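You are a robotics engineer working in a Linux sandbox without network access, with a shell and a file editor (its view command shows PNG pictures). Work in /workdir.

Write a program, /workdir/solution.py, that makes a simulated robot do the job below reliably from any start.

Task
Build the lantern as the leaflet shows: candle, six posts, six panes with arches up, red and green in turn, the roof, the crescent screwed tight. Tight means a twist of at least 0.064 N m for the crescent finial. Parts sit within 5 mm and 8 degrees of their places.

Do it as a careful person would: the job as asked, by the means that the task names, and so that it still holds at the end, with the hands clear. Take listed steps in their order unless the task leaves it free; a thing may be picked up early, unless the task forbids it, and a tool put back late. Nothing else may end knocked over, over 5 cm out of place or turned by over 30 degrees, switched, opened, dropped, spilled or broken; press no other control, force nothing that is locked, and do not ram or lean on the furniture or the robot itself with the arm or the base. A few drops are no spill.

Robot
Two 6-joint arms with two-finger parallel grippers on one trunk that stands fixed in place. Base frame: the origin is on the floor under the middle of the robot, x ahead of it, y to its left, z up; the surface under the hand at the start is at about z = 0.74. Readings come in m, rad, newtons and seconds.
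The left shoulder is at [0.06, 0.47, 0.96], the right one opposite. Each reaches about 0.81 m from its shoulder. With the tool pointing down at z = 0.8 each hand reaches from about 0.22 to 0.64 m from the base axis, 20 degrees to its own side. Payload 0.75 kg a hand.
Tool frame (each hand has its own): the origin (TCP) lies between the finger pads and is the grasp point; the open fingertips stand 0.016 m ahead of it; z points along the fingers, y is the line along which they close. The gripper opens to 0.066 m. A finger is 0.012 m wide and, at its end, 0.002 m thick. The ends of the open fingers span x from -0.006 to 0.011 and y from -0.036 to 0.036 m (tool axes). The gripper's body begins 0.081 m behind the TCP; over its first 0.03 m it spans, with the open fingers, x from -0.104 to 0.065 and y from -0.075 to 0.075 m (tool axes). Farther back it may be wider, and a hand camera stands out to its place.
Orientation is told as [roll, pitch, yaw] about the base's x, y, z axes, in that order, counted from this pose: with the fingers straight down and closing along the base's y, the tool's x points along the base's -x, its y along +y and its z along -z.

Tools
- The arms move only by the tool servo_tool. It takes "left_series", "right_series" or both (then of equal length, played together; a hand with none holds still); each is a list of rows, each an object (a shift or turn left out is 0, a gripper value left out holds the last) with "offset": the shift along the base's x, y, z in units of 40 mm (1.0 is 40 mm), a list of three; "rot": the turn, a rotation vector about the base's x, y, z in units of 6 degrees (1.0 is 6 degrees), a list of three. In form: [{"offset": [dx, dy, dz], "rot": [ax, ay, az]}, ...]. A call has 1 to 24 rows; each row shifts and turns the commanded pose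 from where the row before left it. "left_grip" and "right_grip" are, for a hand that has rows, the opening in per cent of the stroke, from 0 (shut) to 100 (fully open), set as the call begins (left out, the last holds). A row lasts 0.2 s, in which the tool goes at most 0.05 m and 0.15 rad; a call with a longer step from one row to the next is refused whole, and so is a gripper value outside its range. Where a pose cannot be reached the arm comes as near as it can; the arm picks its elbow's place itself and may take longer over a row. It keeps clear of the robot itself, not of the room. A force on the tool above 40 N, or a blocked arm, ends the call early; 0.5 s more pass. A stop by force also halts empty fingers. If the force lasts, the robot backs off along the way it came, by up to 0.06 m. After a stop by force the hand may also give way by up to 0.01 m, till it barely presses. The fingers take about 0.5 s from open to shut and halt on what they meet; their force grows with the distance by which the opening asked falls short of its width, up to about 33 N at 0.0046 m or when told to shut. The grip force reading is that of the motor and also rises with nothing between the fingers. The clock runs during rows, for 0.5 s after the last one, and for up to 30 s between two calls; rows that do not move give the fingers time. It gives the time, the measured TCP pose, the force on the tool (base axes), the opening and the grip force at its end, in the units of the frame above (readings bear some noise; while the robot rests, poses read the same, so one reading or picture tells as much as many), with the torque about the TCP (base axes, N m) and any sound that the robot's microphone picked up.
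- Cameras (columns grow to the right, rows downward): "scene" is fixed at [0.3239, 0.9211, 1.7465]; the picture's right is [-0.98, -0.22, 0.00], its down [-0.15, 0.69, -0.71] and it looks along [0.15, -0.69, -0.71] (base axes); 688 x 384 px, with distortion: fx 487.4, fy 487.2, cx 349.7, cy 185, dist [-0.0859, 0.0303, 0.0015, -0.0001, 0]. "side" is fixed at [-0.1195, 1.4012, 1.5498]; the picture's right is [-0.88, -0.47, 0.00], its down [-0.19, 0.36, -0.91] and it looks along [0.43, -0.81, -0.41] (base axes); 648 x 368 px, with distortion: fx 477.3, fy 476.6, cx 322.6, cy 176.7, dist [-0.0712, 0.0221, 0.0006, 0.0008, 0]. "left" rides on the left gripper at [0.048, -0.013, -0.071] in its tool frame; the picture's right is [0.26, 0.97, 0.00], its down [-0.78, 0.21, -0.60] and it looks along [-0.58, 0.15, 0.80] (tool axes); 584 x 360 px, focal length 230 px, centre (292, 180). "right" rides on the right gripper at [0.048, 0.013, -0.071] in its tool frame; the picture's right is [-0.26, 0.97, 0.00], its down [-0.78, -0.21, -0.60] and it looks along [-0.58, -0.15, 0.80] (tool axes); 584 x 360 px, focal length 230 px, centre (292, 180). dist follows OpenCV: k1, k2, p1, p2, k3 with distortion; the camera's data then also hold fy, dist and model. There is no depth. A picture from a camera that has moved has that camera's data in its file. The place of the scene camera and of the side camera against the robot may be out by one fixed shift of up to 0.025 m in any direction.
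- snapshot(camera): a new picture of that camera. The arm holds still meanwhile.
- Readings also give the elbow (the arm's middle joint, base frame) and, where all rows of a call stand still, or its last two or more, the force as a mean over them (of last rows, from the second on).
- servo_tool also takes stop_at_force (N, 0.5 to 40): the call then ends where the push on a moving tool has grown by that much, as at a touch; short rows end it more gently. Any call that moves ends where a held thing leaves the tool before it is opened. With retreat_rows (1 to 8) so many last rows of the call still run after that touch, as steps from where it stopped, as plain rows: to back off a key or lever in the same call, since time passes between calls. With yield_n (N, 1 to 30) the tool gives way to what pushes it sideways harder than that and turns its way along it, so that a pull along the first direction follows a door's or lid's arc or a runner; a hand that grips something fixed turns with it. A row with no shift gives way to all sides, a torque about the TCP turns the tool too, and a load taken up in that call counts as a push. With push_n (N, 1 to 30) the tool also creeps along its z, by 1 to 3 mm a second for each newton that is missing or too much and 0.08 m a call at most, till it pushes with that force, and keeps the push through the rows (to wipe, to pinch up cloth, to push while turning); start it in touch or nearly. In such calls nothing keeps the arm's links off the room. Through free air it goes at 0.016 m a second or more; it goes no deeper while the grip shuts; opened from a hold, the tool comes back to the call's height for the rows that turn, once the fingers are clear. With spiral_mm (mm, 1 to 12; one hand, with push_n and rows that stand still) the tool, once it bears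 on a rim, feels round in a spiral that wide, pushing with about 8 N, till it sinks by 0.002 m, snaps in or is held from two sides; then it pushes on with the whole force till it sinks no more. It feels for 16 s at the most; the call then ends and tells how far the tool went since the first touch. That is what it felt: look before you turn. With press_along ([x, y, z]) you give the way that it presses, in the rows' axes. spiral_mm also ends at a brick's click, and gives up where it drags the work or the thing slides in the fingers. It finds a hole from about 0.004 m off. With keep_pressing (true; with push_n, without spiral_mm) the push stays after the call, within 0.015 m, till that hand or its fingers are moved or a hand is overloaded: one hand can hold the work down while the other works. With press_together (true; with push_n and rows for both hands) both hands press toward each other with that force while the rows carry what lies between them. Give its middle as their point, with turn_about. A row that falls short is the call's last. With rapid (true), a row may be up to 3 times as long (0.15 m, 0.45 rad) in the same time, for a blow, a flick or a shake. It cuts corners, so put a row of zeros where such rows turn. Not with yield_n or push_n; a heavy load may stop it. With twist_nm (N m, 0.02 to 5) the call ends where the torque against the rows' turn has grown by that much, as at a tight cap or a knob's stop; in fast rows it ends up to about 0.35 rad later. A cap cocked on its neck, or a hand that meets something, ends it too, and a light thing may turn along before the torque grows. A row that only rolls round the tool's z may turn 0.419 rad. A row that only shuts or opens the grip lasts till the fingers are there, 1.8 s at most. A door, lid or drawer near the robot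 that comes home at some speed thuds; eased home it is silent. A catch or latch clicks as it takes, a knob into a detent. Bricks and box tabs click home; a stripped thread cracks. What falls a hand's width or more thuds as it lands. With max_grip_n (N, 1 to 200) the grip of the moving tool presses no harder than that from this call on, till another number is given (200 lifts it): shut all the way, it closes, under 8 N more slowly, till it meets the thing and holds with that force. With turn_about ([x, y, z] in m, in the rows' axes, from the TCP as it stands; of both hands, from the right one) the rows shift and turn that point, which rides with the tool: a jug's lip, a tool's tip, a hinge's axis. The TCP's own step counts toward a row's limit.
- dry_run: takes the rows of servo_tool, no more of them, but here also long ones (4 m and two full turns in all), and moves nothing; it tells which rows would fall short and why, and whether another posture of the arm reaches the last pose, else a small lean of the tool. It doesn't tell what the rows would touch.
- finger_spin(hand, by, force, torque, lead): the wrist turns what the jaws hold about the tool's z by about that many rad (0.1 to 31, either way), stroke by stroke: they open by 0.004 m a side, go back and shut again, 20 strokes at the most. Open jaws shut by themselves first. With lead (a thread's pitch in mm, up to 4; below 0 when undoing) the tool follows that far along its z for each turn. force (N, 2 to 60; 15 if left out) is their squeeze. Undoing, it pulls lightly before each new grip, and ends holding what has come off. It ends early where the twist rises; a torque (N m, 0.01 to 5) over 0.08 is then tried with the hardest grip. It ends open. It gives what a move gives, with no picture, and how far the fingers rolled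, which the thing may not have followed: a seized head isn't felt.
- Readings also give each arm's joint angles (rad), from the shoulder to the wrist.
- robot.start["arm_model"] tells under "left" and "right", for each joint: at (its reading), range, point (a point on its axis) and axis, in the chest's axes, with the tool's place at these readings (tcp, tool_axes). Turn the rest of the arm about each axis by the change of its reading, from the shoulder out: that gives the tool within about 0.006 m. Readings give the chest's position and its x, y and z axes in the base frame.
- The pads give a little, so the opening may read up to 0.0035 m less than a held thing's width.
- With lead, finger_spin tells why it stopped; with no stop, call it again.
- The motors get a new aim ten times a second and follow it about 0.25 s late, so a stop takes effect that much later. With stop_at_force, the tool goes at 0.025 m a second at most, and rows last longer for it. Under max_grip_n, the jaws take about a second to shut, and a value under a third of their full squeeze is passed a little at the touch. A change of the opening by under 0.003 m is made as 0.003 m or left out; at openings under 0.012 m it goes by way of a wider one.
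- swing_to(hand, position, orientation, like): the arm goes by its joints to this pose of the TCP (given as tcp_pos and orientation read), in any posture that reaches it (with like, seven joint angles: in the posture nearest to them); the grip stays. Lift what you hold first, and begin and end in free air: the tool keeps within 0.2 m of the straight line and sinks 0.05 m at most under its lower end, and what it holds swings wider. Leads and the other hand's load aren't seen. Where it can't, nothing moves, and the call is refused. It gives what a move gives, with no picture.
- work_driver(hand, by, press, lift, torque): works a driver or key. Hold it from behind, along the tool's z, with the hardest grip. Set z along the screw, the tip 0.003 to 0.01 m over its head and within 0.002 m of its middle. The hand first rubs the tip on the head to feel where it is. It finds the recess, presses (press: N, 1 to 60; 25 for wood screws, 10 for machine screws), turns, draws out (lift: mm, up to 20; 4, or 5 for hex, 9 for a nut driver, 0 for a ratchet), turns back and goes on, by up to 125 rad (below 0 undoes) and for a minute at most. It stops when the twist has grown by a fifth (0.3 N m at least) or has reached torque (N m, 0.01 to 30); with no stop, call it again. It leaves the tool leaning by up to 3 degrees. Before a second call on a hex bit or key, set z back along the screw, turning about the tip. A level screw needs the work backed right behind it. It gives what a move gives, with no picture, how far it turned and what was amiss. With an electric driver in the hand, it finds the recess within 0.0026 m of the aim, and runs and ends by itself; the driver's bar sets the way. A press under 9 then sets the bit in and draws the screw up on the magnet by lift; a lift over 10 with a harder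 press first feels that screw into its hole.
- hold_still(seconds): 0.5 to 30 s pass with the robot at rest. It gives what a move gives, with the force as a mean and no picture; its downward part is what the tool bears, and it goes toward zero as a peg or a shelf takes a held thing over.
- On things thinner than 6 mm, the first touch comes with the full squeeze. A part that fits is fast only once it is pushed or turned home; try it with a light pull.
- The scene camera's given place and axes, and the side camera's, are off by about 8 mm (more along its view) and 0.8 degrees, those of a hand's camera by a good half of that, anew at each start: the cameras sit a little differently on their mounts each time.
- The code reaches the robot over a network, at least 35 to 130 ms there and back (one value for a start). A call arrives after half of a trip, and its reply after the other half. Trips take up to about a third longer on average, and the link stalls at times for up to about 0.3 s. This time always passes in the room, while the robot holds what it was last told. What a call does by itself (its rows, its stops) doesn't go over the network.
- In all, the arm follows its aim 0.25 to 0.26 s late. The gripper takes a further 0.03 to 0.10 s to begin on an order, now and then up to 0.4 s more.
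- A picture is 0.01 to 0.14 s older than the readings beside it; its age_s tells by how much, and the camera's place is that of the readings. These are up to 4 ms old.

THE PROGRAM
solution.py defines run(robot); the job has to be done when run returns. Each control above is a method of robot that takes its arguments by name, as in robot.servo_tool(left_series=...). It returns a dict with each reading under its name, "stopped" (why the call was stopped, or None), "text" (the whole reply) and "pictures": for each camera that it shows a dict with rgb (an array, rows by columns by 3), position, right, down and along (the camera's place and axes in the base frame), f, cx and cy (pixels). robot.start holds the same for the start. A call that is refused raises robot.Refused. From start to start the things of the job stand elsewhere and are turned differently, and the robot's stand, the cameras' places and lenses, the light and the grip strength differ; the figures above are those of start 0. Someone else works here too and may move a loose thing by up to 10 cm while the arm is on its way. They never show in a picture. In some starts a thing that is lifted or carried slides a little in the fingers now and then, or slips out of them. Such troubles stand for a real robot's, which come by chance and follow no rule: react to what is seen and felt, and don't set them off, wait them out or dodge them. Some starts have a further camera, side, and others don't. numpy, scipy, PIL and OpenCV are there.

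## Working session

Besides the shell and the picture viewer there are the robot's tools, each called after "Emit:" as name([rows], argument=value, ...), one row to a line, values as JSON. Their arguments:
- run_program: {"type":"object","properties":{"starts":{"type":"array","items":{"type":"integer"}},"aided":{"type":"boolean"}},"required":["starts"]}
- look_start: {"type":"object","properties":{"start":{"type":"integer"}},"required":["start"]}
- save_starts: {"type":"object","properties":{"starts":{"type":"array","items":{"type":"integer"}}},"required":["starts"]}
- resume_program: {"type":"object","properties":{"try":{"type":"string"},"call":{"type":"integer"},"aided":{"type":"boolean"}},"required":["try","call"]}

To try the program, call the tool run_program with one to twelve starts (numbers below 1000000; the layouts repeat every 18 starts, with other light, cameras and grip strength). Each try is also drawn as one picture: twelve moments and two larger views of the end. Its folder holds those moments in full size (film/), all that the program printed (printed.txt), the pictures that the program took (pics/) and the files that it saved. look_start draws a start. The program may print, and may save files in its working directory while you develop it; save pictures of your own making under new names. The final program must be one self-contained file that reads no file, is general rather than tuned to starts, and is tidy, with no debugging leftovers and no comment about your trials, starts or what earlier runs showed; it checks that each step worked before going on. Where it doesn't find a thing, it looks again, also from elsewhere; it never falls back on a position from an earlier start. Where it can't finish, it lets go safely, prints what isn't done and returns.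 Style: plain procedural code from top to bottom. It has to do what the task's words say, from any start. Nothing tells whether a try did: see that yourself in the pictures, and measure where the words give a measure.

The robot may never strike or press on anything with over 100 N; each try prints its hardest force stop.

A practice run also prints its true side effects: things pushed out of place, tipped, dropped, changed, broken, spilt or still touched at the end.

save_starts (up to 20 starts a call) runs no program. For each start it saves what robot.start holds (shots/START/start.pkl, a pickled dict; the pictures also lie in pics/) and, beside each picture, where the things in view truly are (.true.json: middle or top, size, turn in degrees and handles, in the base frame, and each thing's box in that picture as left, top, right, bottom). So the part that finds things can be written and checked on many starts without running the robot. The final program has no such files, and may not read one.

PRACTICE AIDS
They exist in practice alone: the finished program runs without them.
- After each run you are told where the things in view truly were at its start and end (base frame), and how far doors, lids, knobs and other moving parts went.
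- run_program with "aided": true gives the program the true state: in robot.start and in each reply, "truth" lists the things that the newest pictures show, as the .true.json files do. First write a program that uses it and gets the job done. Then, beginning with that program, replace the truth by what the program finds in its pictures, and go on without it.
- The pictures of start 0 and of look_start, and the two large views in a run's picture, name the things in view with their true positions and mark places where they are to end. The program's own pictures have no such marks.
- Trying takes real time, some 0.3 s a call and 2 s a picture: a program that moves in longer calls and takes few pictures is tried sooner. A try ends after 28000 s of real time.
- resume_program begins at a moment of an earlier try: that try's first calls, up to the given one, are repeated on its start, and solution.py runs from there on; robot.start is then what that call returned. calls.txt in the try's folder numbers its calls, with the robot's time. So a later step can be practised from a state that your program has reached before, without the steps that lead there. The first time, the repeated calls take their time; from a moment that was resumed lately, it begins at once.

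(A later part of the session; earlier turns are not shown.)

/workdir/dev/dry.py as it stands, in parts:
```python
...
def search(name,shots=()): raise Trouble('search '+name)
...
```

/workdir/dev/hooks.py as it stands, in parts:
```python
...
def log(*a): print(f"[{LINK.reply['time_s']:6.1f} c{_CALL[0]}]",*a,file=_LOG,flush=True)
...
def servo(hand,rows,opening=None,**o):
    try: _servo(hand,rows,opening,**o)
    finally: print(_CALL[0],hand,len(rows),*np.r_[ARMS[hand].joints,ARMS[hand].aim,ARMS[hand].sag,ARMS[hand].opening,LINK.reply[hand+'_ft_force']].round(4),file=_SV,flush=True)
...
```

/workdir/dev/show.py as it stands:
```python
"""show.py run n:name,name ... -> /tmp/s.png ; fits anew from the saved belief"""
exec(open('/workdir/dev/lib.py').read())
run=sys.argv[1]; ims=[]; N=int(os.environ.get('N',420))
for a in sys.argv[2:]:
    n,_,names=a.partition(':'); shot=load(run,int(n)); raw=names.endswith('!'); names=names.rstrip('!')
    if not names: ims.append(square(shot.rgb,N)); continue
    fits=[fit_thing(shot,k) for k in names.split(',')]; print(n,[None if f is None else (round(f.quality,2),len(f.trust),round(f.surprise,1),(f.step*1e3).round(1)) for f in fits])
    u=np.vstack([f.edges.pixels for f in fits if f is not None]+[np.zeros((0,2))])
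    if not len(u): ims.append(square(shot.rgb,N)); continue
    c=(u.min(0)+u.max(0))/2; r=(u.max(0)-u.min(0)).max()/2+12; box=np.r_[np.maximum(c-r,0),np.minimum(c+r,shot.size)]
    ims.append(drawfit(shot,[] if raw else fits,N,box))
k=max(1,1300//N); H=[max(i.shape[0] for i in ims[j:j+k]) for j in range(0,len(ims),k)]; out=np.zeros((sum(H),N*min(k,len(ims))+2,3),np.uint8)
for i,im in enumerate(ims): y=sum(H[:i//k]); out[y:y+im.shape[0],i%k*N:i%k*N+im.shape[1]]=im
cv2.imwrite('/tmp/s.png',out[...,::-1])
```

```bash
cd /workdir; cat > dev/sj.py <<'E'
"""sj.py run first last : joints from the servo log, in mrad"""
import sys,numpy as np
np.set_printoptions(linewidth=200,suppress=True)
run,a,b=sys.argv[1],int(sys.argv[2]),int(sys.argv[3]); last={}
for l in open(f'/workdir/runs/{run}/servo.txt'):
    w=l.split(); v=np.array(w[3:],float)
    if a<=int(w[0])<=b and w[1] in last and (len(sys.argv)<5 or w[1][0]==sys.argv[4]):
        f=lambda x:' '.join(f'{y*1e3:5.0f}' for y in x)
        print(w[0],w[1][0],f'{w[2]:>2}','dq',f(v[:5]-last[w[1]][:5]),'| daim',f(v[6:11]-last[w[1]][6:11]),'| lag',f(v[6:11]-v[:5]),'| sag',f(v[13:15]),'q6 %.2f w%.0f'%(v[5],v[18]*1e3))
    last[w[1]]=v
E
python3 dev/sj.py 033_start5 714 768 l
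```

```text
714 l  2 dq    -4     0    -2     5     7 | daim    -3     0     0     4     4 | lag    -1   -55    56    -3   -32 | sag   -40    58 q6 -0.53 w2
715 l  2 dq    10    -0    23   -21   -17 | daim    16    38    19   -24   -16 | lag     6   -17    53    -6   -32 | sag   -40    58 q6 -0.53 w2
716 l  3 dq     0    -7    12     0   -19 | daim     0    -0    23     0   -23 | lag     6   -10    64    -6   -36 | sag   -40    58 q6 -0.54 w2
720 l 26 dq     6    69  -115   -16   122 | daim    -2    22   -56    -4    59 | lag    -2   -57   123     5   -98 | sag   -40    58 q6 2.59 w2
721 l  2 dq     1     6   -49    -4    59 | daim     2     0   -58     0    63 | lag    -1   -64   115     9   -94 | sag   -40    58 q6 2.59 w2
722 l  1 dq    -1    -1    -2     1    -1 | daim     0     0     0     0     0 | lag    -1   -62   116     9   -93 | sag   -40    58 q6 2.59 w46
724 l 32 dq    -6   -59   147    22  -153 | daim    -3   -51    89     7   -91 | lag     3   -54    58    -6   -31 | sag   -40    58 q6 -0.57 w46
727 l  2 dq     3   -17    30   -10   -17 | daim     9   -13    20   -16    -7 | lag     9   -49    48   -12   -22 | sag   -38    54 q6 -0.56 w46
728 l  2 dq     3     2    -3    -2    -1 | daim    -1     0     0     4   -10 | lag     5   -51    51    -6   -31 | sag   -36    49 q6 -0.56 w46
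729 l  1 dq     1    -1     1    -2    -1 | daim     0     0     0     0     0 | lag     4   -50    50    -5   -30 | sag   -36    49 q6 -0.56 w2
730 l  2 dq    -0    -5     9     1   -10 | daim     0     0    16     0   -10 | lag     4   -45    57    -5   -29 | sag   -36    49 q6 -0.56 w2
731 l  9 dq     6    -1     1   -18     1 | daim     0    33    -1     0     0 | lag    -2   -12    55    12   -30 | sag   -36    49 q6 0.54 w2
732 l  9 dq     1    17   -28    -4    32 | daim    -2     0     0     2    -0 | lag    -6   -29    83    18   -62 | sag   -36    49 q6 1.65 w2
733 l  9 dq    -4     2   -24    15    31 | daim     0   -36     1     0     0 | lag    -2   -66   108     3   -93 | sag   -36    49 q6 2.70 w2
734 l  2 dq    -0     5   -50    -3    61 | daim     4    13   -52    -6    64 | lag     2   -58   106    -0   -91 | sag   -36    49 q6 2.70 w2
735 l  1 dq     0     0    -2    -4     2 | daim     0     0     0     0     0 | lag     2   -58   108     4   -93 | sag   -36    49 q6 2.70 w46
737 l 37 dq    -4   -14    87    17  -106 | daim    -4    -7    34     4   -44 | lag     2   -51    55    -8   -31 | sag   -36    49 q6 -0.44 w46
740 l  3 dq    38  -113   167   -65  -125 | daim    46  -107   158   -69  -117 | lag    10   -45    46   -13   -23 | sag   -34    48 q6 -0.40 w46
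741 l  2 dq     5    -0     0    -4    -8 | daim     1     0     0     1   -10 | lag     6   -45    46    -8   -24 | sag   -32    45 q6 -0.40 w46
742 l  2 dq     0    -1     1     0    -0 | daim     1     0     0     0     7 | lag     7   -44    44    -8   -17 | sag   -32    45 q6 -0.40 w46
743 l  1 dq     1    -1    -0    -1     3 | daim     0     0     0     0     0 | lag     6   -43    45    -7   -19 | sag   -32    45 q6 -0.40 w2
744 l  2 dq     0    -2     5     1    -4 | daim     0     0    16     0   -16 | lag     6   -41    56    -8   -30 | sag   -32    45 q6 -0.40 w2
745 l  9 dq     8    -5     8   -21    -2 | daim     0    30     0     0     0 | lag    -2    -7    48    14   -29 | sag   -32    45 q6 0.71 w2
746 l  9 dq     2    21   -33    -4    28 | daim    -3     0   -14     1     0 | lag    -7   -27    67    18   -56 | sag   -32    45 q6 1.81 w2
747 l  8 dq    -2     2   -10    15    27 | daim     0   -36    14     0     0 | lag    -4   -65    90     4   -84 | sag   -32    45 q6 2.70 w2
748 l  2 dq    -1     3   -39    -8    59 | daim     7    15   -38   -10    59 | lag     4   -52    91     2   -84 | sag   -32    45 q6 2.70 w2
749 l  1 dq     0     0    -1     0     0 | daim     0     0     0     0     0 | lag     4   -52    92     2   -85 | sag   -32    45 q6 2.70 w46
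751 l 34 dq    -1   -12    62    12   -98 | daim    -5    30    20     4   -39 | lag    -0   -10    50    -6   -25 | sag   -32    45 q6 -0.43 w46
758 l  3 dq   -21   -86   144    24  -103 | daim   -21  -124   145    29  -109 | lag    -0   -49    52    -1   -32 | sag   -30    44 q6 -0.44 w46
759 l  2 dq     0    -3     5    -1    -7 | daim     6     1    -0    -3    -1 | lag     5   -45    46    -4   -26 | sag   -30    44 q6 -0.44 w46
760 l  2 dq    -0    -0    -0     1    -2 | daim     1     0     0    -1    -6 | lag     6   -44    46    -6   -30 | sag   -30    44 q6 -0.45 w46
761 l  1 dq     2    -3     4    -1    -9 | daim     0     0     0     0     0 | lag     5   -42    42    -5   -21 | sag   -30    44 q6 -0.44 w2
762 l  9 dq     7     5    -9   -17    16 | daim     0    33    -9     0     5 | lag    -3   -14    43    12   -32 | sag   -30    44 q6 0.67 w2
763 l  9 dq     0    -0    -3    -4    20 | daim    -3   -36    14     1    -6 | lag    -6   -50    59    17   -58 | sag   -30    44 q6 1.77 w2
764 l  8 dq    -2     1   -18    11    21 | daim     0     0     0     0     0 | lag    -5   -51    77     6   -79 | sag   -30    44 q6 2.70 w2
765 l  2 dq     0     1   -26    -3    47 | daim     6     3   -26   -10    51 | lag     1   -49    77    -1   -75 | sag   -30    44 q6 2.70 w2
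766 l  1 dq     2    -1    -1    -5     1 | daim     0     0     0     0     0 | lag    -0   -48    78     3   -76 | sag   -30    44 q6 2.70 w46
768 l 34 dq   -13    -4    49    27   -83 | daim    -8    39    17    16   -39 | lag     5    -5    46    -7   -32 | sag   -30    44 q6 -0.45 w46
```

```bash
cd /workdir; grep CHECKPOINT runs/033_start0/log.txt | tail -3; c=$(grep "CHECKPOINT started" runs/033_start0/log.txt | awk '{print $NF}'); python3 dev/sj.py 033_start0 $((c-8)) $((c+28)) l; for s in 0 3 17; do awk '/CHECKPOINT roof/,0' runs/033_start$s/log.txt | grep "moon\|tight\|back\|straight\|regrip\|down\|hover" | sed 's/.*c[0-9]*\] //; s/\[.*\]//; s/  */ /g; s/moon//; s/roof//' | tr '\n' ';'; echo; done
```

```text
[1047.2 c770] CHECKPOINT roof call 770
[1119.0 c815] CHECKPOINT started call 815
[1382.4 c999] CHECKPOINT tight call 999
807 l  2 dq     0    -2    14     0   -12 | daim    -0     9    -7     1     4 | lag     1   -65    19    -4   -12 | sag   -49    26 q6 -0.43 w2
808 l  2 dq     2   -27    49    -3   -32 | daim     1   -19    44     0   -32 | lag    -1   -57    13    -1   -11 | sag   -49    26 q6 -0.43 w2
809 l  3 dq    -1   -10    19     3   -20 | daim    -4    -5    33     5   -28 | lag    -4   -52    27     0   -19 | sag   -49    26 q6 -0.43 w2
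813 l 26 dq    -2   -56   102    -1   -79 | daim     1   -43    68    -3   -54 | lag    -1   -39    -6    -2     7 | sag   -49    26 q6 2.71 w2
814 l  2 dq     2   -10    17    -3   -15 | daim     0     0    24     0   -19 | lag    -2   -29     1     2     3 | sag   -49    26 q6 2.71 w2
815 l  1 dq     0     0     6     0    -2 | daim     0     0     0     0     0 | lag    -3   -29    -5     1     4 | sag   -49    26 q6 2.71 w46
816 l 23 dq    -2    -0   -16     5    17 | daim    -3     8     0     3     0 | lag    -3   -21    12    -2   -12 | sag   -49    26 q6 -0.43 w46
819 l  2 dq     2    22   -51    -2    44 | daim     4    34   -69     0    58 | lag    -1    -9    -6     0     2 | sag   -49    26 q6 -0.44 w46
820 l  2 dq    -0     1    -4     1    -7 | daim    -4   -14    16     0   -26 | lag    -4   -25    14    -1   -18 | sag   -41    17 q6 -0.44 w46
821 l  1 dq    -1    -1     2     1    -2 | daim     0     0     0     0     0 | lag    -3   -24    12    -2   -15 | sag   -41    17 q6 -0.44 w2
822 l  2 dq    -0    -9    16     3    -8 | daim     0   -37    25     0   -11 | lag    -3   -53    21    -5   -18 | sag   -41    17 q6 -0.44 w2
823 l  9 dq    -0     1    -2    -5    -8 | daim     0    36   -14    -2     0 | lag    -3   -18     9    -2   -10 | sag   -41    17 q6 0.66 w2
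824 l  9 dq     0    -6    12    -2    -9 | daim     0     0     0     0     6 | lag    -3   -12    -3    -0     5 | sag   -41    17 q6 1.76 w2
825 l  8 dq    -0     2    -2     4     7 | daim     0     0     0     3     0 | lag    -3   -14    -1    -1    -1 | sag   -41    17 q6 2.70 w2
826 l  2 dq     1     0    -0    -2    -6 | daim     0   -10    11     0    -8 | lag    -3   -23    10     2    -3 | sag   -41    17 q6 2.70 w2
827 l  1 dq    -0    -1    11    -1    -5 | daim     0     0     0     0     0 | lag    -3   -22    -1     3     2 | sag   -41    17 q6 2.70 w46
828 l 23 dq    -3     0   -16     8    15 | daim    -1     0     0     2     0 | lag    -1   -22    15    -4   -12 | sag   -41    17 q6 -0.45 w46
831 l  2 dq     3    32   -45    -6    41 | daim     3    39   -57    -4    48 | lag    -1   -15     3    -2    -6 | sag   -41    17 q6 -0.45 w46
832 l  2 dq    -0     5    -8    -1    -6 | daim    -4    -5     5     0   -12 | lag    -5   -25    16    -1   -12 | sag   -38    14 q6 -0.46 w46
833 l  2 dq    -0     4   -13     2    26 | daim     0     0     0     0    14 | lag    -4   -29    29    -3   -24 | sag   -38    14 q6 -0.46 w46
834 l  1 dq     0    -1     1    -1    -3 | daim     0     0     0     0     0 | lag    -4   -28    27    -2   -20 | sag   -38    14 q6 -0.46 w2
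835 l  2 dq    -0    -8    15     1   -16 | daim     0   -30     8     0   -10 | lag    -4   -50    20    -3   -14 | sag   -38    14 q6 -0.46 w2
836 l  9 dq     0    -1     3     2     1 | daim     0    36     0     0     6 | lag    -4   -13    18    -5    -9 | sag   -38    14 q6 0.63 w2
837 l  9 dq    -0    -1     2    -2   -10 | daim     0     0   -13    -1     0 | lag    -3   -13     3    -4     2 | sag   -38    14 q6 1.74 w2
838 l  8 dq    -0     2    -3    -0     5 | daim     0     0     0     0     0 | lag    -3   -15     6    -3    -4 | sag   -38    14 q6 2.69 w2
839 l  2 dq     0    -1     1    -4    -6 | daim     0    -6     1     0    -9 | lag    -3   -20     7     0    -7 | sag   -38    14 q6 2.70 w2
840 l  1 dq     0    -0     0     0    -0 | daim     0     0     0     0     0 | lag    -3   -20     6     0    -6 | sag   -38    14 q6 2.70 w46
841 l 24 dq    -1     1    -8     6     7 | daim     0    -1     0     5     0 | lag    -2   -21    14    -1   -13 | sag   -38    14 q6 -0.45 w46
hover ;down ; 5.72  -0.02; 5.41  -0.04; 4.91  -0.04; 4.43  -0.04; 3.93  -0.04; 3.6  -0.1; 2.63  -0.1; 2.26  -0.1; 1.82  -0.12; 1.64  -0.13; 1.02  -0.14; 0.85  -0.14;tight 1.11 -0.36;CHECKPOINT tight call 999; 1.2  -0.36; back -0.36 -0.03;straightened 0.0 0.0;
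hover ;down ; 5.55  -0.14; 5.1  -0.12; 4.4  -0.12; 4.01  -0.09; 3.46  -0.1; 2.98  -0.05; 2.47  -0.1; 1.95  -0.06; 1.74  -0.1; 1.36  -0.08; 0.76  -0.02; 0.31  -0.15;tight 0.06 -0.22;CHECKPOINT tight call 818; -0.26  -0.22; back -0.22 -0.04;straightened -0.01 -0.0;
hover ;down ; 5.48  -0.03; 5.25  -0.07; 4.53  -0.07; 4.26  -0.05; 3.63  -0.05; 3.22  -0.03; 2.81  -0.03; 2.24  -0.03; 1.76  -0.03; 1.1  -0.05; 0.58  -0.04; 0.14  -0.07; regrip 5.0;tight -0.09 -0.11;CHECKPOINT tight call 867; -0.11  -0.11; regrip 5.0; back -0.11 -0.07;straightened -0.08 0.08; -0.05  -0.08;tight -0.04 -0.12; -0.05  -0.12; back -0.12 -0.12;straightened -0.04 0.02;
```

```bash
cd /workdir; cat > dev/tw.py <<'E'
import sys,re,numpy as np
for run in sys.argv[1:]:
    lag={}
    for l in open(f'/workdir/runs/{run}/servo.txt'):
        w=l.split(); v=np.array(w[3:],float); lag[int(w[0])]=v[11]-v[5]
    R=[]
    for l in open(f'/workdir/runs/{run}/log.txt'):
        m=re.search(r'c(\d+)\]\s+(turn|back) (\S+) (\S+)',l)
        if m: R.append((float(m[3]),float(m[4]),lag[int(m[1])]*1e3,m[2]=='back'))
    R=np.array(R); print(run,'free: twist %.3f+-%.3f lag %.1f+-%.1f'%(R[:25,1].mean(),R[:25,1].std(),R[:25,2].mean(),R[:25,2].std()),'fit',np.polyfit(R[:,2],R[:,1],1).round(4))
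    print('  ',' '.join(f"{'B' if b else ''}{q:.2f}:{t:.2f}/{g:.0f}" for q,t,g,b in R[-26:]))
E
python3 dev/tw.py 033_start0 033_start3 033_start17 032_start2
```

```text
033_start0 free: twist 0.048+-0.020 lag 9.8+-2.2 fit [ 0.0072 -0.0054]
   2.60:0.06/2 2.70:0.06/6 -0.29:0.07/3 -0.13:0.06/3 0.03:0.04/7 0.19:0.04/8 0.35:-0.00/7 0.51:0.05/3 0.66:0.02/11 0.83:-0.00/5 0.99:0.05/5 1.15:0.07/7 1.31:0.02/7 1.47:0.11/6 1.63:0.09/6 1.79:0.04/5 1.95:0.05/2 2.11:0.01/5 2.27:0.04/3 2.43:0.07/3 2.58:0.10/12 2.70:0.12/6 -0.31:0.08/11 -0.15:0.18/11 -0.01:0.37/28 B-0.36:-0.03/-4
033_start3 free: twist 0.034+-0.024 lag 6.7+-2.9 fit [ 0.0076 -0.0267]
   2.59:0.02/9 2.71:0.04/3 -0.34:0.05/15 -0.18:0.01/12 -0.01:0.04/10 0.14:0.04/16 0.30:0.03/12 0.46:0.05/18 0.63:0.05/11 0.79:0.05/11 0.94:0.02/12 1.10:0.02/16 1.27:0.05/11 1.43:0.07/11 1.59:0.08/8 1.75:0.01/11 1.91:0.06/7 2.07:0.02/6 2.23:0.06/10 2.39:0.06/9 2.55:0.08/11 2.70:0.12/13 -0.34:0.16/21 -0.19:0.21/32 -0.04:0.54/45 B-0.22:-0.04/6
033_start17 free: twist 0.044+-0.019 lag -3.2+-4.3 fit [0.0057 0.0473]
   2.70:0.00/-3 -0.29:0.03/6 -0.13:0.05/7 0.02:0.03/9 0.18:0.06/10 0.34:0.03/11 0.50:0.01/12 0.67:0.03/4 0.83:0.06/2 0.99:0.04/2 1.15:0.05/8 1.31:0.03/4 1.47:0.05/-0 1.64:0.05/-4 1.79:0.02/-1 1.95:0.06/-1 2.12:0.03/-3 2.27:0.09/2 2.43:0.08/2 2.59:0.20/3 2.70:0.16/4 -0.33:0.17/19 -0.19:0.43/36 B-0.11:-0.07/-5 -0.27:0.35/31 B-0.12:-0.12/-5
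032_start2 free: twist 0.060+-0.025 lag 10.2+-3.2 fit [ 0.006  -0.0077]
   1.76:0.03/7 2.70:0.05/6 0.66:0.03/8 1.77:0.05/3 2.70:0.01/12 0.64:0.01/17 1.75:0.06/13 2.69:0.05/14 0.65:0.07/7 0.80:-0.00/14 0.96:-0.00/11 1.13:0.06/10 1.28:0.06/12 1.45:0.06/9 1.61:0.07/10 1.76:0.03/13 1.93:0.05/10 2.09:0.03/9 2.25:0.03/7 2.41:0.08/8 2.56:0.08/14 2.69:0.14/15 -0.32:0.10/26 -0.17:0.32/34 B-0.19:-0.09/-1 B-0.16:-0.01/4
```

```bash
cd /workdir; cat > dev/panes.py <<'E'
import sys,re
for run in sys.argv[1:]:
    print('==',run); on=False; line=''
    for l in open(f'/workdir/runs/{run}/log.txt'):
        if 'CHECKPOINT posts' in l: on=True
        if 'CHECKPOINT panes' in l: on=False
        if not on: continue
        c=re.search(r'c(\d+)\]',l); t=re.sub(r'^\[.*?\] ','',l).strip(); nums=lambda s:[float(x) for x in re.findall(r'-?\d+\.?\d*',s)]
        br=re.findall(r'\[(.*?)\]',t)
        if t.startswith('install'): line=f"c{c[1]} {t.split()[3][0].upper()} e{nums(br[0])[2]:.1f}"
        elif t.startswith('hover'): v=nums(br[0]); line+=f"\n     s{t.split()[3][:2].strip('.')} x{v[0]:.1f} H{v[1]:.1f}/{v[2]:.0f}"
        elif t.startswith('sweep') or t.startswith('down'): v=nums(br[0]); line+=f" {'D' if t[0]=='d' else ''}{v[1]:.1f}/{v[2]:.1f}"
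        elif t.startswith('seat'): v=nums(br[0]); print(line.replace('\n     ',' ',1),f"=> {v[0]:.1f} {v[1]:.1f} {v[2]:.1f} t{v[3]:.0f} {v[4]:.0f} {v[5]:.0f}"); line=''
        elif t.startswith('TROUBLE') and 'sit right' not in t: print(line,t); line=''
E
python3 dev/panes.py 033_start0 033_start3 033_start5 033_start11 033_start17
```

```text
== 033_start0
c334 L e1.5 s-1 x-0.4 H-12.1/28 -9.3/22.8 -7.0/17.8 -3.7/14.0 D1.0/13.1 D0.4/9.7 D-0.1/3.4 => -0.7 -1.6 -0.6 t-11 -1 -3
c376 L e1.7 s-1 x-0.3 H-11.2/27 -8.6/21.7 -5.8/17.3 -1.2/12.7 D0.9/10.8 D-0.2/2.6 => -0.0 -0.8 -1.0 t0 1 25
c416 L e1.6 s1 x-0.2 H11.1/27 9.9/21.9 5.4/17.7 1.0/15.0 D-2.4/10.9 D-0.9/8.7 D0.7/2.6 => -0.0 0.5 -0.4 t2 3 7
c445 R e1.1 s-1 x0.1 H-11.4/27 -9.6/23.0 -6.5/16.8 -1.1/11.7 D-0.3/9.6 D0.4/3.7 => -0.5 3.8 3.5 t-9 8 -21
c479 R e1.1 s-1 x-0.1 H-11.9/30 -9.9/27.2 -8.3/16.6 -6.8/11.6 D-5.8/11.3 D-5.0/7.9 D-5.5/3.0 => 1.2 -7.8 -0.5 t-3 10 -29
c511 R e0.8
     s-1 x-0.8 H-11.7/31 -9.7/23.0 -6.4/20.9 -5.5/19.1 D-3.1/18.3 D-3.4/18.5 D-3.7/18.2 D-3.6/18.2 D-4.1/18.0
     s-1 x-0.9 H-11.9/31 -9.4/22.8 -6.8/20.5 -4.2/18.6 D-2.7/19.0 D-2.6/18.7 D-1.9/18.3 D-2.2/18.2 D-3.5/18.0
     s-1 x0.3 H-11.9/31 -9.3/22.2 -7.2/18.5 -3.7/15.9 D-0.3/14.9 D1.9/14.1 D1.8/13.8 D2.3/13.5 D1.5/13.2
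     s-1 x-0.9 H-11.9/34 -9.3/23.1 -4.5/20.7 -2.9/19.1 D-1.8/18.6 D-1.4/18.4 D-1.8/18.3 D-1.6/18.3 D-2.5/18.1 TROUBLE install the green pane does not go into its seat
c577 R e1.1 s-1 x-0.1 H-12.3/30 -10.4/27.6 -7.1/17.6 -3.3/14.0 D-0.1/11.9 D0.0/10.4 D-0.4/4.4 => 0.2 2.2 1.0 t-21 -2 -47
c606 R e0.9 s1 x-0.7 H11.6/24 8.0/21.1 6.2/16.5 3.8/14.7 D-0.8/12.7 D-2.1/14.3 D-0.4/13.1 D-1.0/11.5 D-1.0/0.2 => -0.8 -0.8 -0.9 t-25 3 -4
c642 R e0.9 s1 x0.1 H12.4/25 9.0/21.1 5.8/17.0 2.5/13.1 D-1.8/12.3 D-1.5/14.3 D-1.2/12.5 D-1.6/11.3 D-1.4/0.3 => 1.4 -5.1 -2.7 t5 6 -33
c681 L e1.4 s-1 x-0.1 H-11.4/28 -8.8/22.1 -6.6/16.6 -5.8/12.9 D-3.9/11.2 D-3.5/7.8 D-4.2/0.7 => -1.2 -7.2 0.1 t-32 6 -26
c715 L e1.2 s-1 x-0.2 H-12.4/27 -9.8/23.6 -6.7/16.1 -4.0/14.5 D1.8/12.9 D0.9/7.2 D-0.1/1.1 => -0.6 1.0 -1.1 t6 11 6
== 033_start3
c327 R e1.1 s-1 x-1.0 H-11.9/26 -11.2/25.5 -8.0/16.6 -5.9/14.2 D-2.0/13.6 D-0.4/11.7 D-0.6/9.0 D-0.9/3.3 => 0.4 -1.0 -1.2 t-2 -1 14
c374 L e1.7 s1 x-0.3 H11.8/28 9.4/21.7 6.8/17.1 2.6/15.1 D-0.9/10.7 D0.5/2.7 => 0.2 2.9 2.5 t-2 -9 -39
c406 L e1.4 s1 x0.3 H11.6/28 9.7/20.9 5.8/18.5 2.6/14.6 D-1.2/11.0 D-0.6/7.6 D0.1/0.8 => 1.1 0.0 -0.2 t22 -5 -7
c435 R e1.3 s-1 x0.3 H-11.9/28 -8.6/20.8 -5.8/18.5 -3.9/15.2 D2.0/13.8 D1.7/11.8 D1.4/10.0 D0.7/4.5 => 0.5 1.4 -0.7 t19 -5 -5
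c468 R e1.3 s1 x-0.7 H11.5/28 8.5/22.2 3.4/18.1 1.4/14.6 D-0.3/14.4 D-1.4/8.2 D-0.5/0.5 => 0.6 1.7 -0.2 t10 -16 20
c496 R e1.3 s-1 x-0.1 H-12.1/27 -8.4/20.9 -6.1/16.7 -2.8/14.3 D2.0/12.1 D1.1/11.5 D1.2/9.4 D-0.0/4.2 => 0.6 -0.5 -1.4 t1 -1 -11
c527 R e1.2 s1 x0.1 H12.2/26 9.4/22.2 6.3/17.9 4.5/15.0 D-1.1/12.8 D-1.2/11.9 D-0.9/9.9 D0.1/5.1 => -0.7 0.6 -0.1 t-2 0 -32
== 033_start5
c316 L e1.6 s-1 x0.2 H-11.5/28 -9.3/23.8 -6.1/16.9 -3.5/14.4 D1.1/13.1 D1.5/11.1 D1.4/8.8 D1.1/3.3 => 0.8 0.3 -0.6 t-12 -6 -1
c364 L e1.8 s-1 x0.9 H-11.8/29 -10.6/21.2 -6.6/17.1 -3.1/13.8 D0.8/10.3 D0.2/5.6 => 0.3 0.1 -0.3 t1 -1 2
c394 R e0.9 s-1 x-0.4 H-12.0/25 -8.2/24.2 -5.7/18.9 -2.7/13.9 D-0.6/13.3 D-0.1/6.6 D-1.2/-1.2 => 1.2 0.1 -0.3 t-19 -3 23
c431 R e1.0 s-1 x-1.5 H-11.3/22 -10.7/24.6 -7.7/16.8 -5.1/14.0 D-4.4/14.1 D-3.6/13.7 D-3.4/13.6 D-3.9/13.7 D-4.8/13.4
     s-1 x-0.8 H-12.1/31 -9.5/18.5 -6.7/19.0 -3.6/14.7 D1.9/15.0 D2.8/13.8 D2.8/13.7 D3.0/13.8 D2.4/13.4
     s-1 x0.8 H-11.9/31 -12.0/17.5 -7.5/19.0 -2.8/19.1 D0.2/19.1 D0.4/18.5 D0.1/18.5 D0.4/18.4 D-0.2/18.4
     s-1 x0.1 H-12.2/28 -9.9/21.5 -7.5/19.3 -2.9/13.1 D0.8/12.6 D0.0/7.4 D-0.0/4.8 => 0.8 4.0 0.9 t-4 -9 19
c514 L e1.0 s-1 x-0.1 H-11.3/27 -7.2/20.1 -4.5/18.7 -3.4/16.2 D2.0/15.0 D0.8/17.1 D-0.8/11.8 D-1.0/10.0 D-0.8/2.9 => -0.1 -0.7 -0.1 t-5 4 -6
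c545 R e0.9 s1 x0.6 H12.4/25 7.2/21.4 5.6/18.3 3.5/14.8 D-2.1/11.7 D-1.4/12.1 D-1.1/9.6 D-0.8/3.5 => -0.7 -1.0 -0.4 t-30 2 -16
c577 R e1.0 s1 x0.7 H12.7/26 8.3/21.7 4.9/17.0 3.9/14.9 D-2.0/13.9 D-1.1/14.0 D-0.8/14.1 D-0.5/13.8 D0.5/13.5
     s1 x0.2 H11.1/27 10.8/23.0 8.9/18.6 6.2/10.6 D5.2/5.8 => -1.0 5.7 0.3 t67 -5 -24
c630 L e1.4 s-1 x0.4 H-12.5/28 -10.0/21.6 -8.0/16.3 -3.9/14.8 D0.9/12.0 D1.0/8.8 D0.6/2.6 => -0.7 2.1 -2.4 t19 7 -0
== 033_start11
c319 L e1.8 s-1 x6.8 H-11.4/25 -13.5/27.4 -11.6/16.0 -11.1/13.5 D-8.8/13.3 D-4.9/12.3 D-5.3/11.7 D-5.6/9.8 D-6.5/6.8 => -4.4 -7.0 5.6 t-1 17 -23
 TROUBLE install the left hand missed the red pane
 TROUBLE install no grip on the red pane is within reach
 TROUBLE install no grip on the red pane is within reach
== 033_start17
c315 L e1.5 s-1 x1.5 H-11.5/27 -9.3/23.7 -6.8/17.0 -4.4/14.7 D-1.0/13.8 D-2.5/14.4 D-3.1/14.4 D-3.9/14.6 D-5.6/14.7
     s-1 x0.5 H-11.5/30 -9.4/21.6 -6.8/16.7 -3.2/15.1 D1.1/12.9 D1.1/13.7 D-0.5/11.8 D-0.8/10.7 D-0.7/6.2 => -0.7 -1.7 -0.7 t-14 -4 12
c379 L e1.7 s-1 x1.9 H-12.8/23 -6.3/22.3 -4.9/16.9 -0.8/12.7 D2.4/10.7 D0.6/4.4 => 1.1 -0.1 -0.2 t0 -3 26
c428 L e1.3 s-1 x0.8 H-10.7/28 -9.7/24.0 -5.3/17.0 -0.9/14.3 D3.0/10.6 D-0.5/1.8 => -0.5 -0.2 -0.5 t20 -4 9
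c479 L e1.0 s-1 x0.2 H-11.4/25 -8.9/21.6 -6.0/17.0 -2.3/14.0 D1.7/14.1 D0.5/14.7 D-2.5/13.7 D-3.6/13.6 D-1.9/4.3 => -0.1 -0.2 -0.6 t-4 6 -24
c531 L e1.1 s1 x0.3 H12.3/27 7.8/21.8 5.0/15.5 1.3/14.2 D-2.4/12.5 D-2.6/15.0 D0.6/14.7 D0.3/9.3 D-0.3/0.4 => 0.2 0.9 -0.5 t-13 -1 14
c582 L e1.6 s1 x0.3 H11.7/29 9.3/21.7 7.1/17.2 2.4/14.6 D0.3/13.9 D-0.7/8.0 D0.2/1.6 => -0.2 -1.2 -0.4 t-8 -8 -20
```

```bash
cd /workdir; awk '/ c445\]/,/ c499\]/' runs/033_start0/log.txt | sed 's/  */ /g' | grep -v "endings\|sweep\|down" | cut -c1-100 | head -60
```

```text
[ 637.0 c445] shot 150 right pane 4 0.73/32/s0.6
[ 637.0 c445] install pane 4 right [ 0.86 0.84 1.11 0.26 0.44 -0.37]
[ 644.3 c448] shot 151 right base none
[ 644.3 c448] shot 151 right pane 4 0.72/32/s0.7
[ 648.7 c450] shot 152 left base 0.77/395/s0.9
[ 648.7 c450] shot 152 left pane 4 0.90/141/s2.2
[ 651.2 c453] shot 153 right base none
[ 651.2 c453] shot 153 right pane 4 0.63/29/s1.1
[ 651.2 c454] shot 154 left base 0.76/390/s1.0
[ 651.2 c454] shot 154 left pane 4 0.85/124/s1.0
[ 651.2 c454] hover pane 4 -1.0 [ 0.12 -11.43 26.97]
[ 662.7 c463] shot 155 left base 0.76/364/s0.6
[ 662.7 c463] shot 155 left pane 4 0.89/151/s1.7
[ 662.7 c464] shot 156 right base 0.64/42/s1.5
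[ 662.7 c464] shot 156 right pane 4 0.82/37/s3.6 MOVED
[ 662.7 c464] TRUTH pane 4 [0.43, 0.085] gre r59 z820 t0; gre r59 z820 t0
[ 662.7 c464] seat pane 4 [ -0.51 3.83 3.51 -9.43 7.84 -20.66]
[ 662.7 c464] TROUBLE install the green pane does not sit right
[ 671.1 c470] shot 157 left base 0.75/109/s1.4
[ 671.1 c470] shot 157 left pane 4 0.88/166/s3.4
[ 671.1 c470] pick pane 4 right lean 0.78 [ 8.46 -0. 103.78] [ 0.87 0.83 1.11 0.21 0.45 -0.31]
[ 673.0 c472] shot 158 right base 0.72/31/s1.1
[ 673.0 c472] shot 158 right pane 4 0.67/48/s3.9
[ 677.9 c476] at grip pane 4 [-1.77 -0.23 -2.48 1.58 -6.32 -1.32]
[ 678.9 c477] gripped 2.0 3.0
[ 680.5 c479] shot 159 right pane 4 0.73/29/s4.1
[ 680.5 c479] install pane 4 right [ 0.87 0.82 1.13 0.15 0.42 -0.23]
[ 682.1 c481] shot 160 right base none
[ 682.1 c481] shot 160 right pane 4 X0.45/36/s0.8
[ 682.1 c482] shot 161 left base 0.78/154/s1.7
[ 682.1 c482] shot 161 left pane 4 0.90/125/s3.8
[ 685.2 c485] shot 162 right base none
[ 685.2 c485] shot 162 right pane 4 X0.51/38/s1.7
[ 685.2 c486] shot 163 left base 0.77/148/s0.9
[ 685.2 c486] shot 163 left pane 4 0.90/125/s2.1
[ 686.6 c487] hover pane 4 -1.0 [ -0.1 -11.91 30.03]
[ 699.4 c497] shot 164 left base 0.75/135/s0.9
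[ 699.4 c497] shot 164 left pane 4 0.91/162/s2.0
[ 699.4 c498] shot 165 right base 0.69/30/s1.4
[ 699.4 c498] shot 165 right pane 4 0.68/26/s0.8
[ 699.4 c498] TRUTH pane 4 [0.43, 0.085] gre r66 z820 t0; gre r59 z820 t0
[ 699.4 c498] seat pane 4 [ 1.18 -7.84 -0.53 -2.55 9.67 -29.21]
[ 699.4 c498] TROUBLE install the green pane does not sit right
[ 704.3 c503] shot 166 left base 0.74/144/s1.6
[ 704.3 c503] shot 166 left pane 4 0.91/164/s0.6
[ 704.3 c503] pick pane 4 right lean 0.58 [ 10.05 0. 104.32] [ 0.86 0.96 0.77 0.1 0.85 -0.19]
[ 707.8 c505] shot 167 right base 0.63/42/s1.1
[ 707.8 c505] shot 167 right pane 4 0.69/31/s1.4
[ 711.5 c508] at grip pane 4 [ -1.5 -0.32 -1.13 0.83 -12.54 -4.36]
[ 712.5 c509] gripped 1.8 3.0
[ 714.1 c511] shot 168 right pane 4 0.79/34/s0.8
[ 714.1 c511] install pane 4 right [ 0.86 0.94 0.81 0.13 0.82 -0.24]
[ 718.8 c514] shot 169 right base X0.58/25/s0.6
[ 718.8 c514] shot 169 right pane 4 0.72/48/s0.7
[ 722.9 c516] shot 170 left base 0.69/80/s1.5
[ 722.9 c516] shot 170 left pane 4 0.91/159/s1.3
[ 725.3 c519] shot 171 right base 0.60/43/s1.1
[ 725.3 c519] shot 171 right pane 4 0.64/46/s0.4
[ 725.3 c520] shot 172 left base 0.69/88/s1.5
[ 725.3 c520] shot 172 left pane 4 0.91/135/s0.7
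```

```bash
cd /workdir; N=420 python3 dev/show.py 033_start0 "153" "153:pane 4" "154:pane 4" "156" "156:pane 4" "155:pane 4"
```

```text
153 [(np.float64(0.61), 29, np.float64(0.8), array([ 0. , -0.1, -0. , -0.7,  0.5, -5.5]))]
154 [(np.float64(0.85), 124, np.float64(1.2), array([-0.2, -0.8, -0.2, -6. , -1.3,  0.2]))]
156 [(np.float64(0.45), 22, np.float64(0.5), array([-0. ,  0.2,  0.4, -2.7, -0.7, -5. ]))]
155 [(np.float64(0.89), 152, np.float64(1.7), array([ 0.8, -0.5, -4.6, -6.2,  4.9,  8.5]))]
```

View /tmp/s.png

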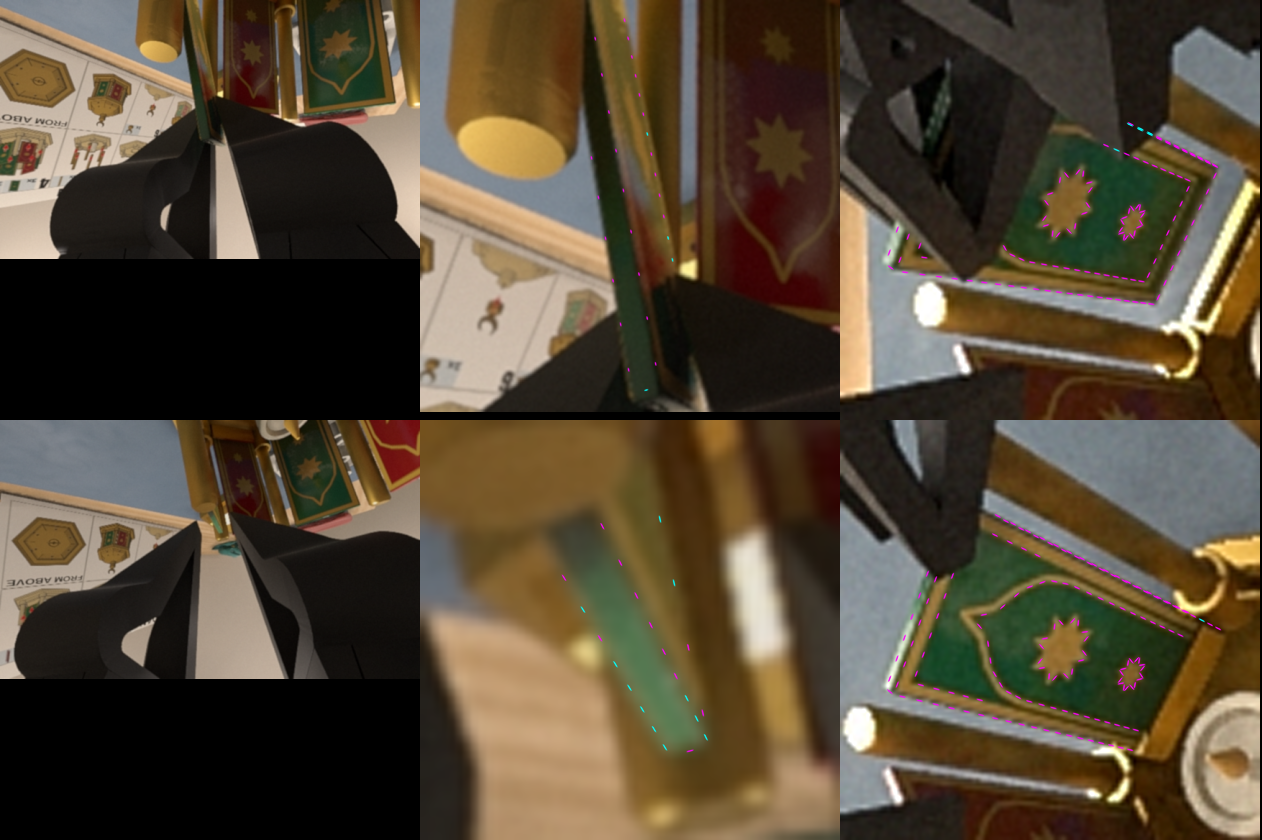

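```bash
cd /workdir; awk '/ c319\]/,/ c386\]/' runs/033_start11/log.txt | sed 's/  */ /g' | grep -v "endings\|sweep\|down" | cut -c1-100 | head -32; python3 dev/sj.py 033_start11 320 336 l; echo; awk '/CHECKPOINT candle/,/TROUBLE/' runs/033_start10/log.txt | sed 's/  */ /g' | cut -c1-130
```

```text
[ 462.2 c319] shot 103 left pane 3 0.69/36/s0.9
[ 462.2 c319] install pane 3 left [-0.46 0.49 1.77 -1.09 0.57 1.61]
[ 467.1 c321] shot 104 left base 0.81/41/s0.8
[ 467.1 c321] shot 104 left pane 3 0.80/36/s0.5
[ 471.7 c323] shot 105 right base 0.76/368/s1.1
[ 471.7 c323] shot 105 right pane 3 0.75/138/s1.4
[ 474.1 c326] shot 106 left base 0.81/61/s0.7
[ 474.1 c326] shot 106 left pane 3 0.67/24/s0.3
[ 474.1 c327] shot 107 right base 0.77/361/s1.4
[ 474.1 c327] shot 107 right pane 3 0.81/72/s1.1
[ 477.3 c330] hover pane 3 -1.0 [ 6.75 -11.36 25.19]
[ 490.9 c342] shot 108 right base 0.76/345/s0.9
[ 490.9 c342] shot 108 right pane 3 X0.27/137/s2.5
[ 490.9 c343] shot 109 left base 0.82/15/s0.6
[ 490.9 c343] shot 109 left pane 3 X0.49/32/s2.4
[ 495.4 c345] shot 110 left base 0.72/40/s0.8
[ 495.4 c345] shot 110 left pane 3 0.62/64/s3.6
[ 495.4 c345] TRUTH pane 3 [0.432, 0.144] 
[ 495.4 c345] seat pane 3 [ -4.42 -6.95 5.56 -0.68 17.38 -23.2 ]
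[ 495.4 c345] TROUBLE install the red pane does not sit right
[ 499.9 c349] shot 111 left base 0.65/237/s1.4
[ 499.9 c349] shot 111 left pane 3 0.60/77/s2.3
[ 499.9 c349] pick pane 3 left lean 0.21 [ -1.38 0. 102.43] [-0.57 0.62 1.3 -0.13 1.09 0.71]
[ 508.9 c352] shot 112 left base 0.76/215/s1.0
[ 508.9 c352] shot 112 left pane 3 X0.26/35/s1.5
[ 514.4 c357] at grip pane 3 [ 1.24 -1.03 2.46 27.42 4.54 11.04]
[ 515.3 c358] gripped 0.0 3.0
[ 517.9 c360] TROUBLE install the left hand missed the red pane
[ 527.0 c366] shot 113 left base 0.76/309/s1.2
[ 527.0 c366] shot 113 left pane 3 X0.27/95/s1.3
[ 531.1 c368] shot 114 left base 0.79/248/s0.9
[ 531.1 c368] shot 114 left pane 3 X0.28/135/s1.3
320 l 18 dq   393  -596  1017  -312  -449 | daim   400  -551   985  -417  -409 | lag     6   -36    50  -168   -35 | sag   -48    80 q6 1.50 w2
324 l  3 dq   -25    -3    28   -44   -14 | daim   -30    32    28   -81    -7 | lag     2    -1    50  -206   -28 | sag   -30    58 q6 1.54 w2
325 l  2 dq    -9     9    12   -66    -8 | daim    -7    16    12   -90   -12 | lag     4     6    50  -229   -32 | sag   -26    53 q6 1.61 w2
328 l  2 dq   -30     1     3    68   -60 | daim   -29    -9     0    49   -61 | lag     5    -4    47  -248   -33 | sag   -21    49 q6 1.54 w2
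329 l  2 dq   -19    -1     3    79   -31 | daim   -20     0     0    68   -34 | lag     5    -3    44  -260   -36 | sag   -21    49 q6 1.46 w2
330 l  2 dq   -17     1    -0   102   -20 | daim   -19     0     0    79   -32 | lag     3    -4    44  -283   -48 | sag   -21    49 q6 1.35 w2
331 l  5 dq    63     5     1  -326    90 | daim    68    13    -9  -240   121 | lag     7     5    35  -197   -17 | sag   -21    49 q6 1.67 w2
332 l  4 dq    -5    14    19   -43   -24 | daim   -10    16    29   -76   -23 | lag     3     7    44  -230   -15 | sag   -21    49 q6 1.73 w2
333 l  3 dq    -4     3     4   -12    -9 | daim    -8     1    13   -39   -11 | lag    -1     4    53  -257   -17 | sag   -21    49 q6 1.74 w2
334 l  4 dq    -9    -7    17   -35   -19 | daim   -12   -41    17   -31   -12 | lag    -4   -29    53  -252   -10 | sag   -21    49 q6 1.78 w2
335 l  4 dq    41    33   -63    50   122 | daim    52    69   -84   131   124 | lag     6     7    32  -172    -7 | sag   -21    49 q6 1.68 w2
336 l  3 dq    45    41   -70    27   118 | daim    41    38   -68    61   107 | lag     3     4    33  -138   -18 | sag   -21    49 q6 1.62 w2

[ 133.4 c84] CHECKPOINT candle call 84
[ 137.0 c86] shot 33 left base 0.78/369/s0.6
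[ 137.0 c86] base at [np.float64(0.6), np.float64(0.68)]
[ 137.0 c86] building place [348. 54. 751.57] [np.float64(0.506), np.float64(0.598)]
[ 137.0 c86] endings crescent {'left': [0.0, 0.32, 0.32], 'right': []}
[ 146.0 c88] shot 34 left crescent X0.00/120/s0.0
[ 148.3 c90] shot 35 left crescent X0.00/124/s0.0
[ 150.6 c92] shot 36 left crescent X0.00/119/s0.0
[ 153.5 c94] shot 37 left crescent X0.01/118/s0.9
[ 162.9 c100] detect crescent 0.8
[ 171.0 c102] shot 41 right crescent 0.78/121/s1.2
[ 171.0 c102] pick crescent left lean 0.2 [-0.6 -0. 19.35] [-1.11 0.85 1.23 -0.12 0.89 0.5 ]
[ 181.0 c105] shot 42 left crescent 0.74/113/s1.4
[ 184.6 c108] at grip crescent [ 0.49 -0.07 0.66 -4.14 4.81 3.22]
[ 185.6 c109] gripped 26.0 26.4
[ 187.2 c111] shot 43 left crescent 0.77/114/s1.5
[ 187.2 c111] TROUBLE move_base the hands cannot meet on the crescent
```

```bash
cd /workdir; cat runs/033_start*/log.txt | grep " shot " | python3 -c "
import sys,re,collections,numpy as np
D=collections.defaultdict(list)
for l in sys.stdin:
    m=re.search(r'shot \d+ (\w+) ([a-z ]+?)( \d)? (X?)(\d\.\d+)/(\d+)/s([\d.]+)( MOVED)?',l)
    if m: D[m[2]].append((m[4]=='X',float(m[5]),int(m[6]),float(m[7]),bool(m[8])))
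for k,v in D.items():
    v=np.array(v,float); print(k,len(v),end=': ')
    for a,b in ((0,30),(30,45),(45,70),(70,120),(120,999)):
        s=v[(v[:,2]>=a)&(v[:,2]<b)]
        if len(s): print(f'[{a}] n{len(s)} X{s[:,0].sum():.0f} M{(s[:,4]*(1-s[:,0])).sum():.0f} q{np.median(s[:,1]):.2f} s>3:{((s[:,3]>3)*(1-s[:,0])).sum():.0f}',end=' | ')
    print()
"
```

```text
left 12: [120] n12 X0 M0 q0.86 s>3:0 | 
base 634: [0] n11 X1 M0 q0.74 s>3:0 | [30] n11 X0 M0 q0.69 s>3:0 | [45] n6 X0 M0 q0.74 s>3:0 | [70] n39 X0 M0 q0.73 s>3:0 | [120] n567 X18 M1 q0.76 s>3:3 | 
right 12: [120] n12 X0 M0 q0.81 s>3:0 | 
candle 95: [45] n12 X1 M1 q0.61 s>3:0 | [70] n83 X17 M3 q0.62 s>3:1 | 
post rack 60: [30] n2 X0 M0 q0.70 s>3:0 | [45] n2 X0 M0 q0.73 s>3:0 | [70] n17 X0 M0 q0.74 s>3:0 | [120] n39 X0 M0 q0.77 s>3:0 | 
post 298: [30] n12 X0 M0 q0.73 s>3:0 | [45] n286 X11 M5 q0.76 s>3:4 | 
pane rack 49: [0] n1 X0 M0 q0.84 s>3:0 | [30] n2 X0 M0 q0.79 s>3:0 | [45] n7 X0 M0 q0.79 s>3:0 | [70] n29 X0 M1 q0.78 s>3:2 | [120] n10 X0 M1 q0.79 s>3:0 | 
pane 353: [0] n21 X1 M0 q0.74 s>3:1 | [30] n80 X4 M5 q0.72 s>3:2 | [45] n67 X0 M6 q0.76 s>3:6 | [70] n47 X1 M0 q0.79 s>3:2 | [120] n138 X6 M4 q0.84 s>3:18 | 
roof 225: [0] n5 X0 M0 q0.88 s>3:0 | [70] n6 X0 M0 q0.71 s>3:0 | [120] n214 X50 M7 q0.73 s>3:8 | 
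crescent 207: [0] n2 X2 M0 q0.03 s>3:0 | [45] n27 X7 M0 q0.73 s>3:0 | [70] n163 X38 M0 q0.77 s>3:4 | [120] n15 X2 M1 q0.77 s>3:3 | 
```

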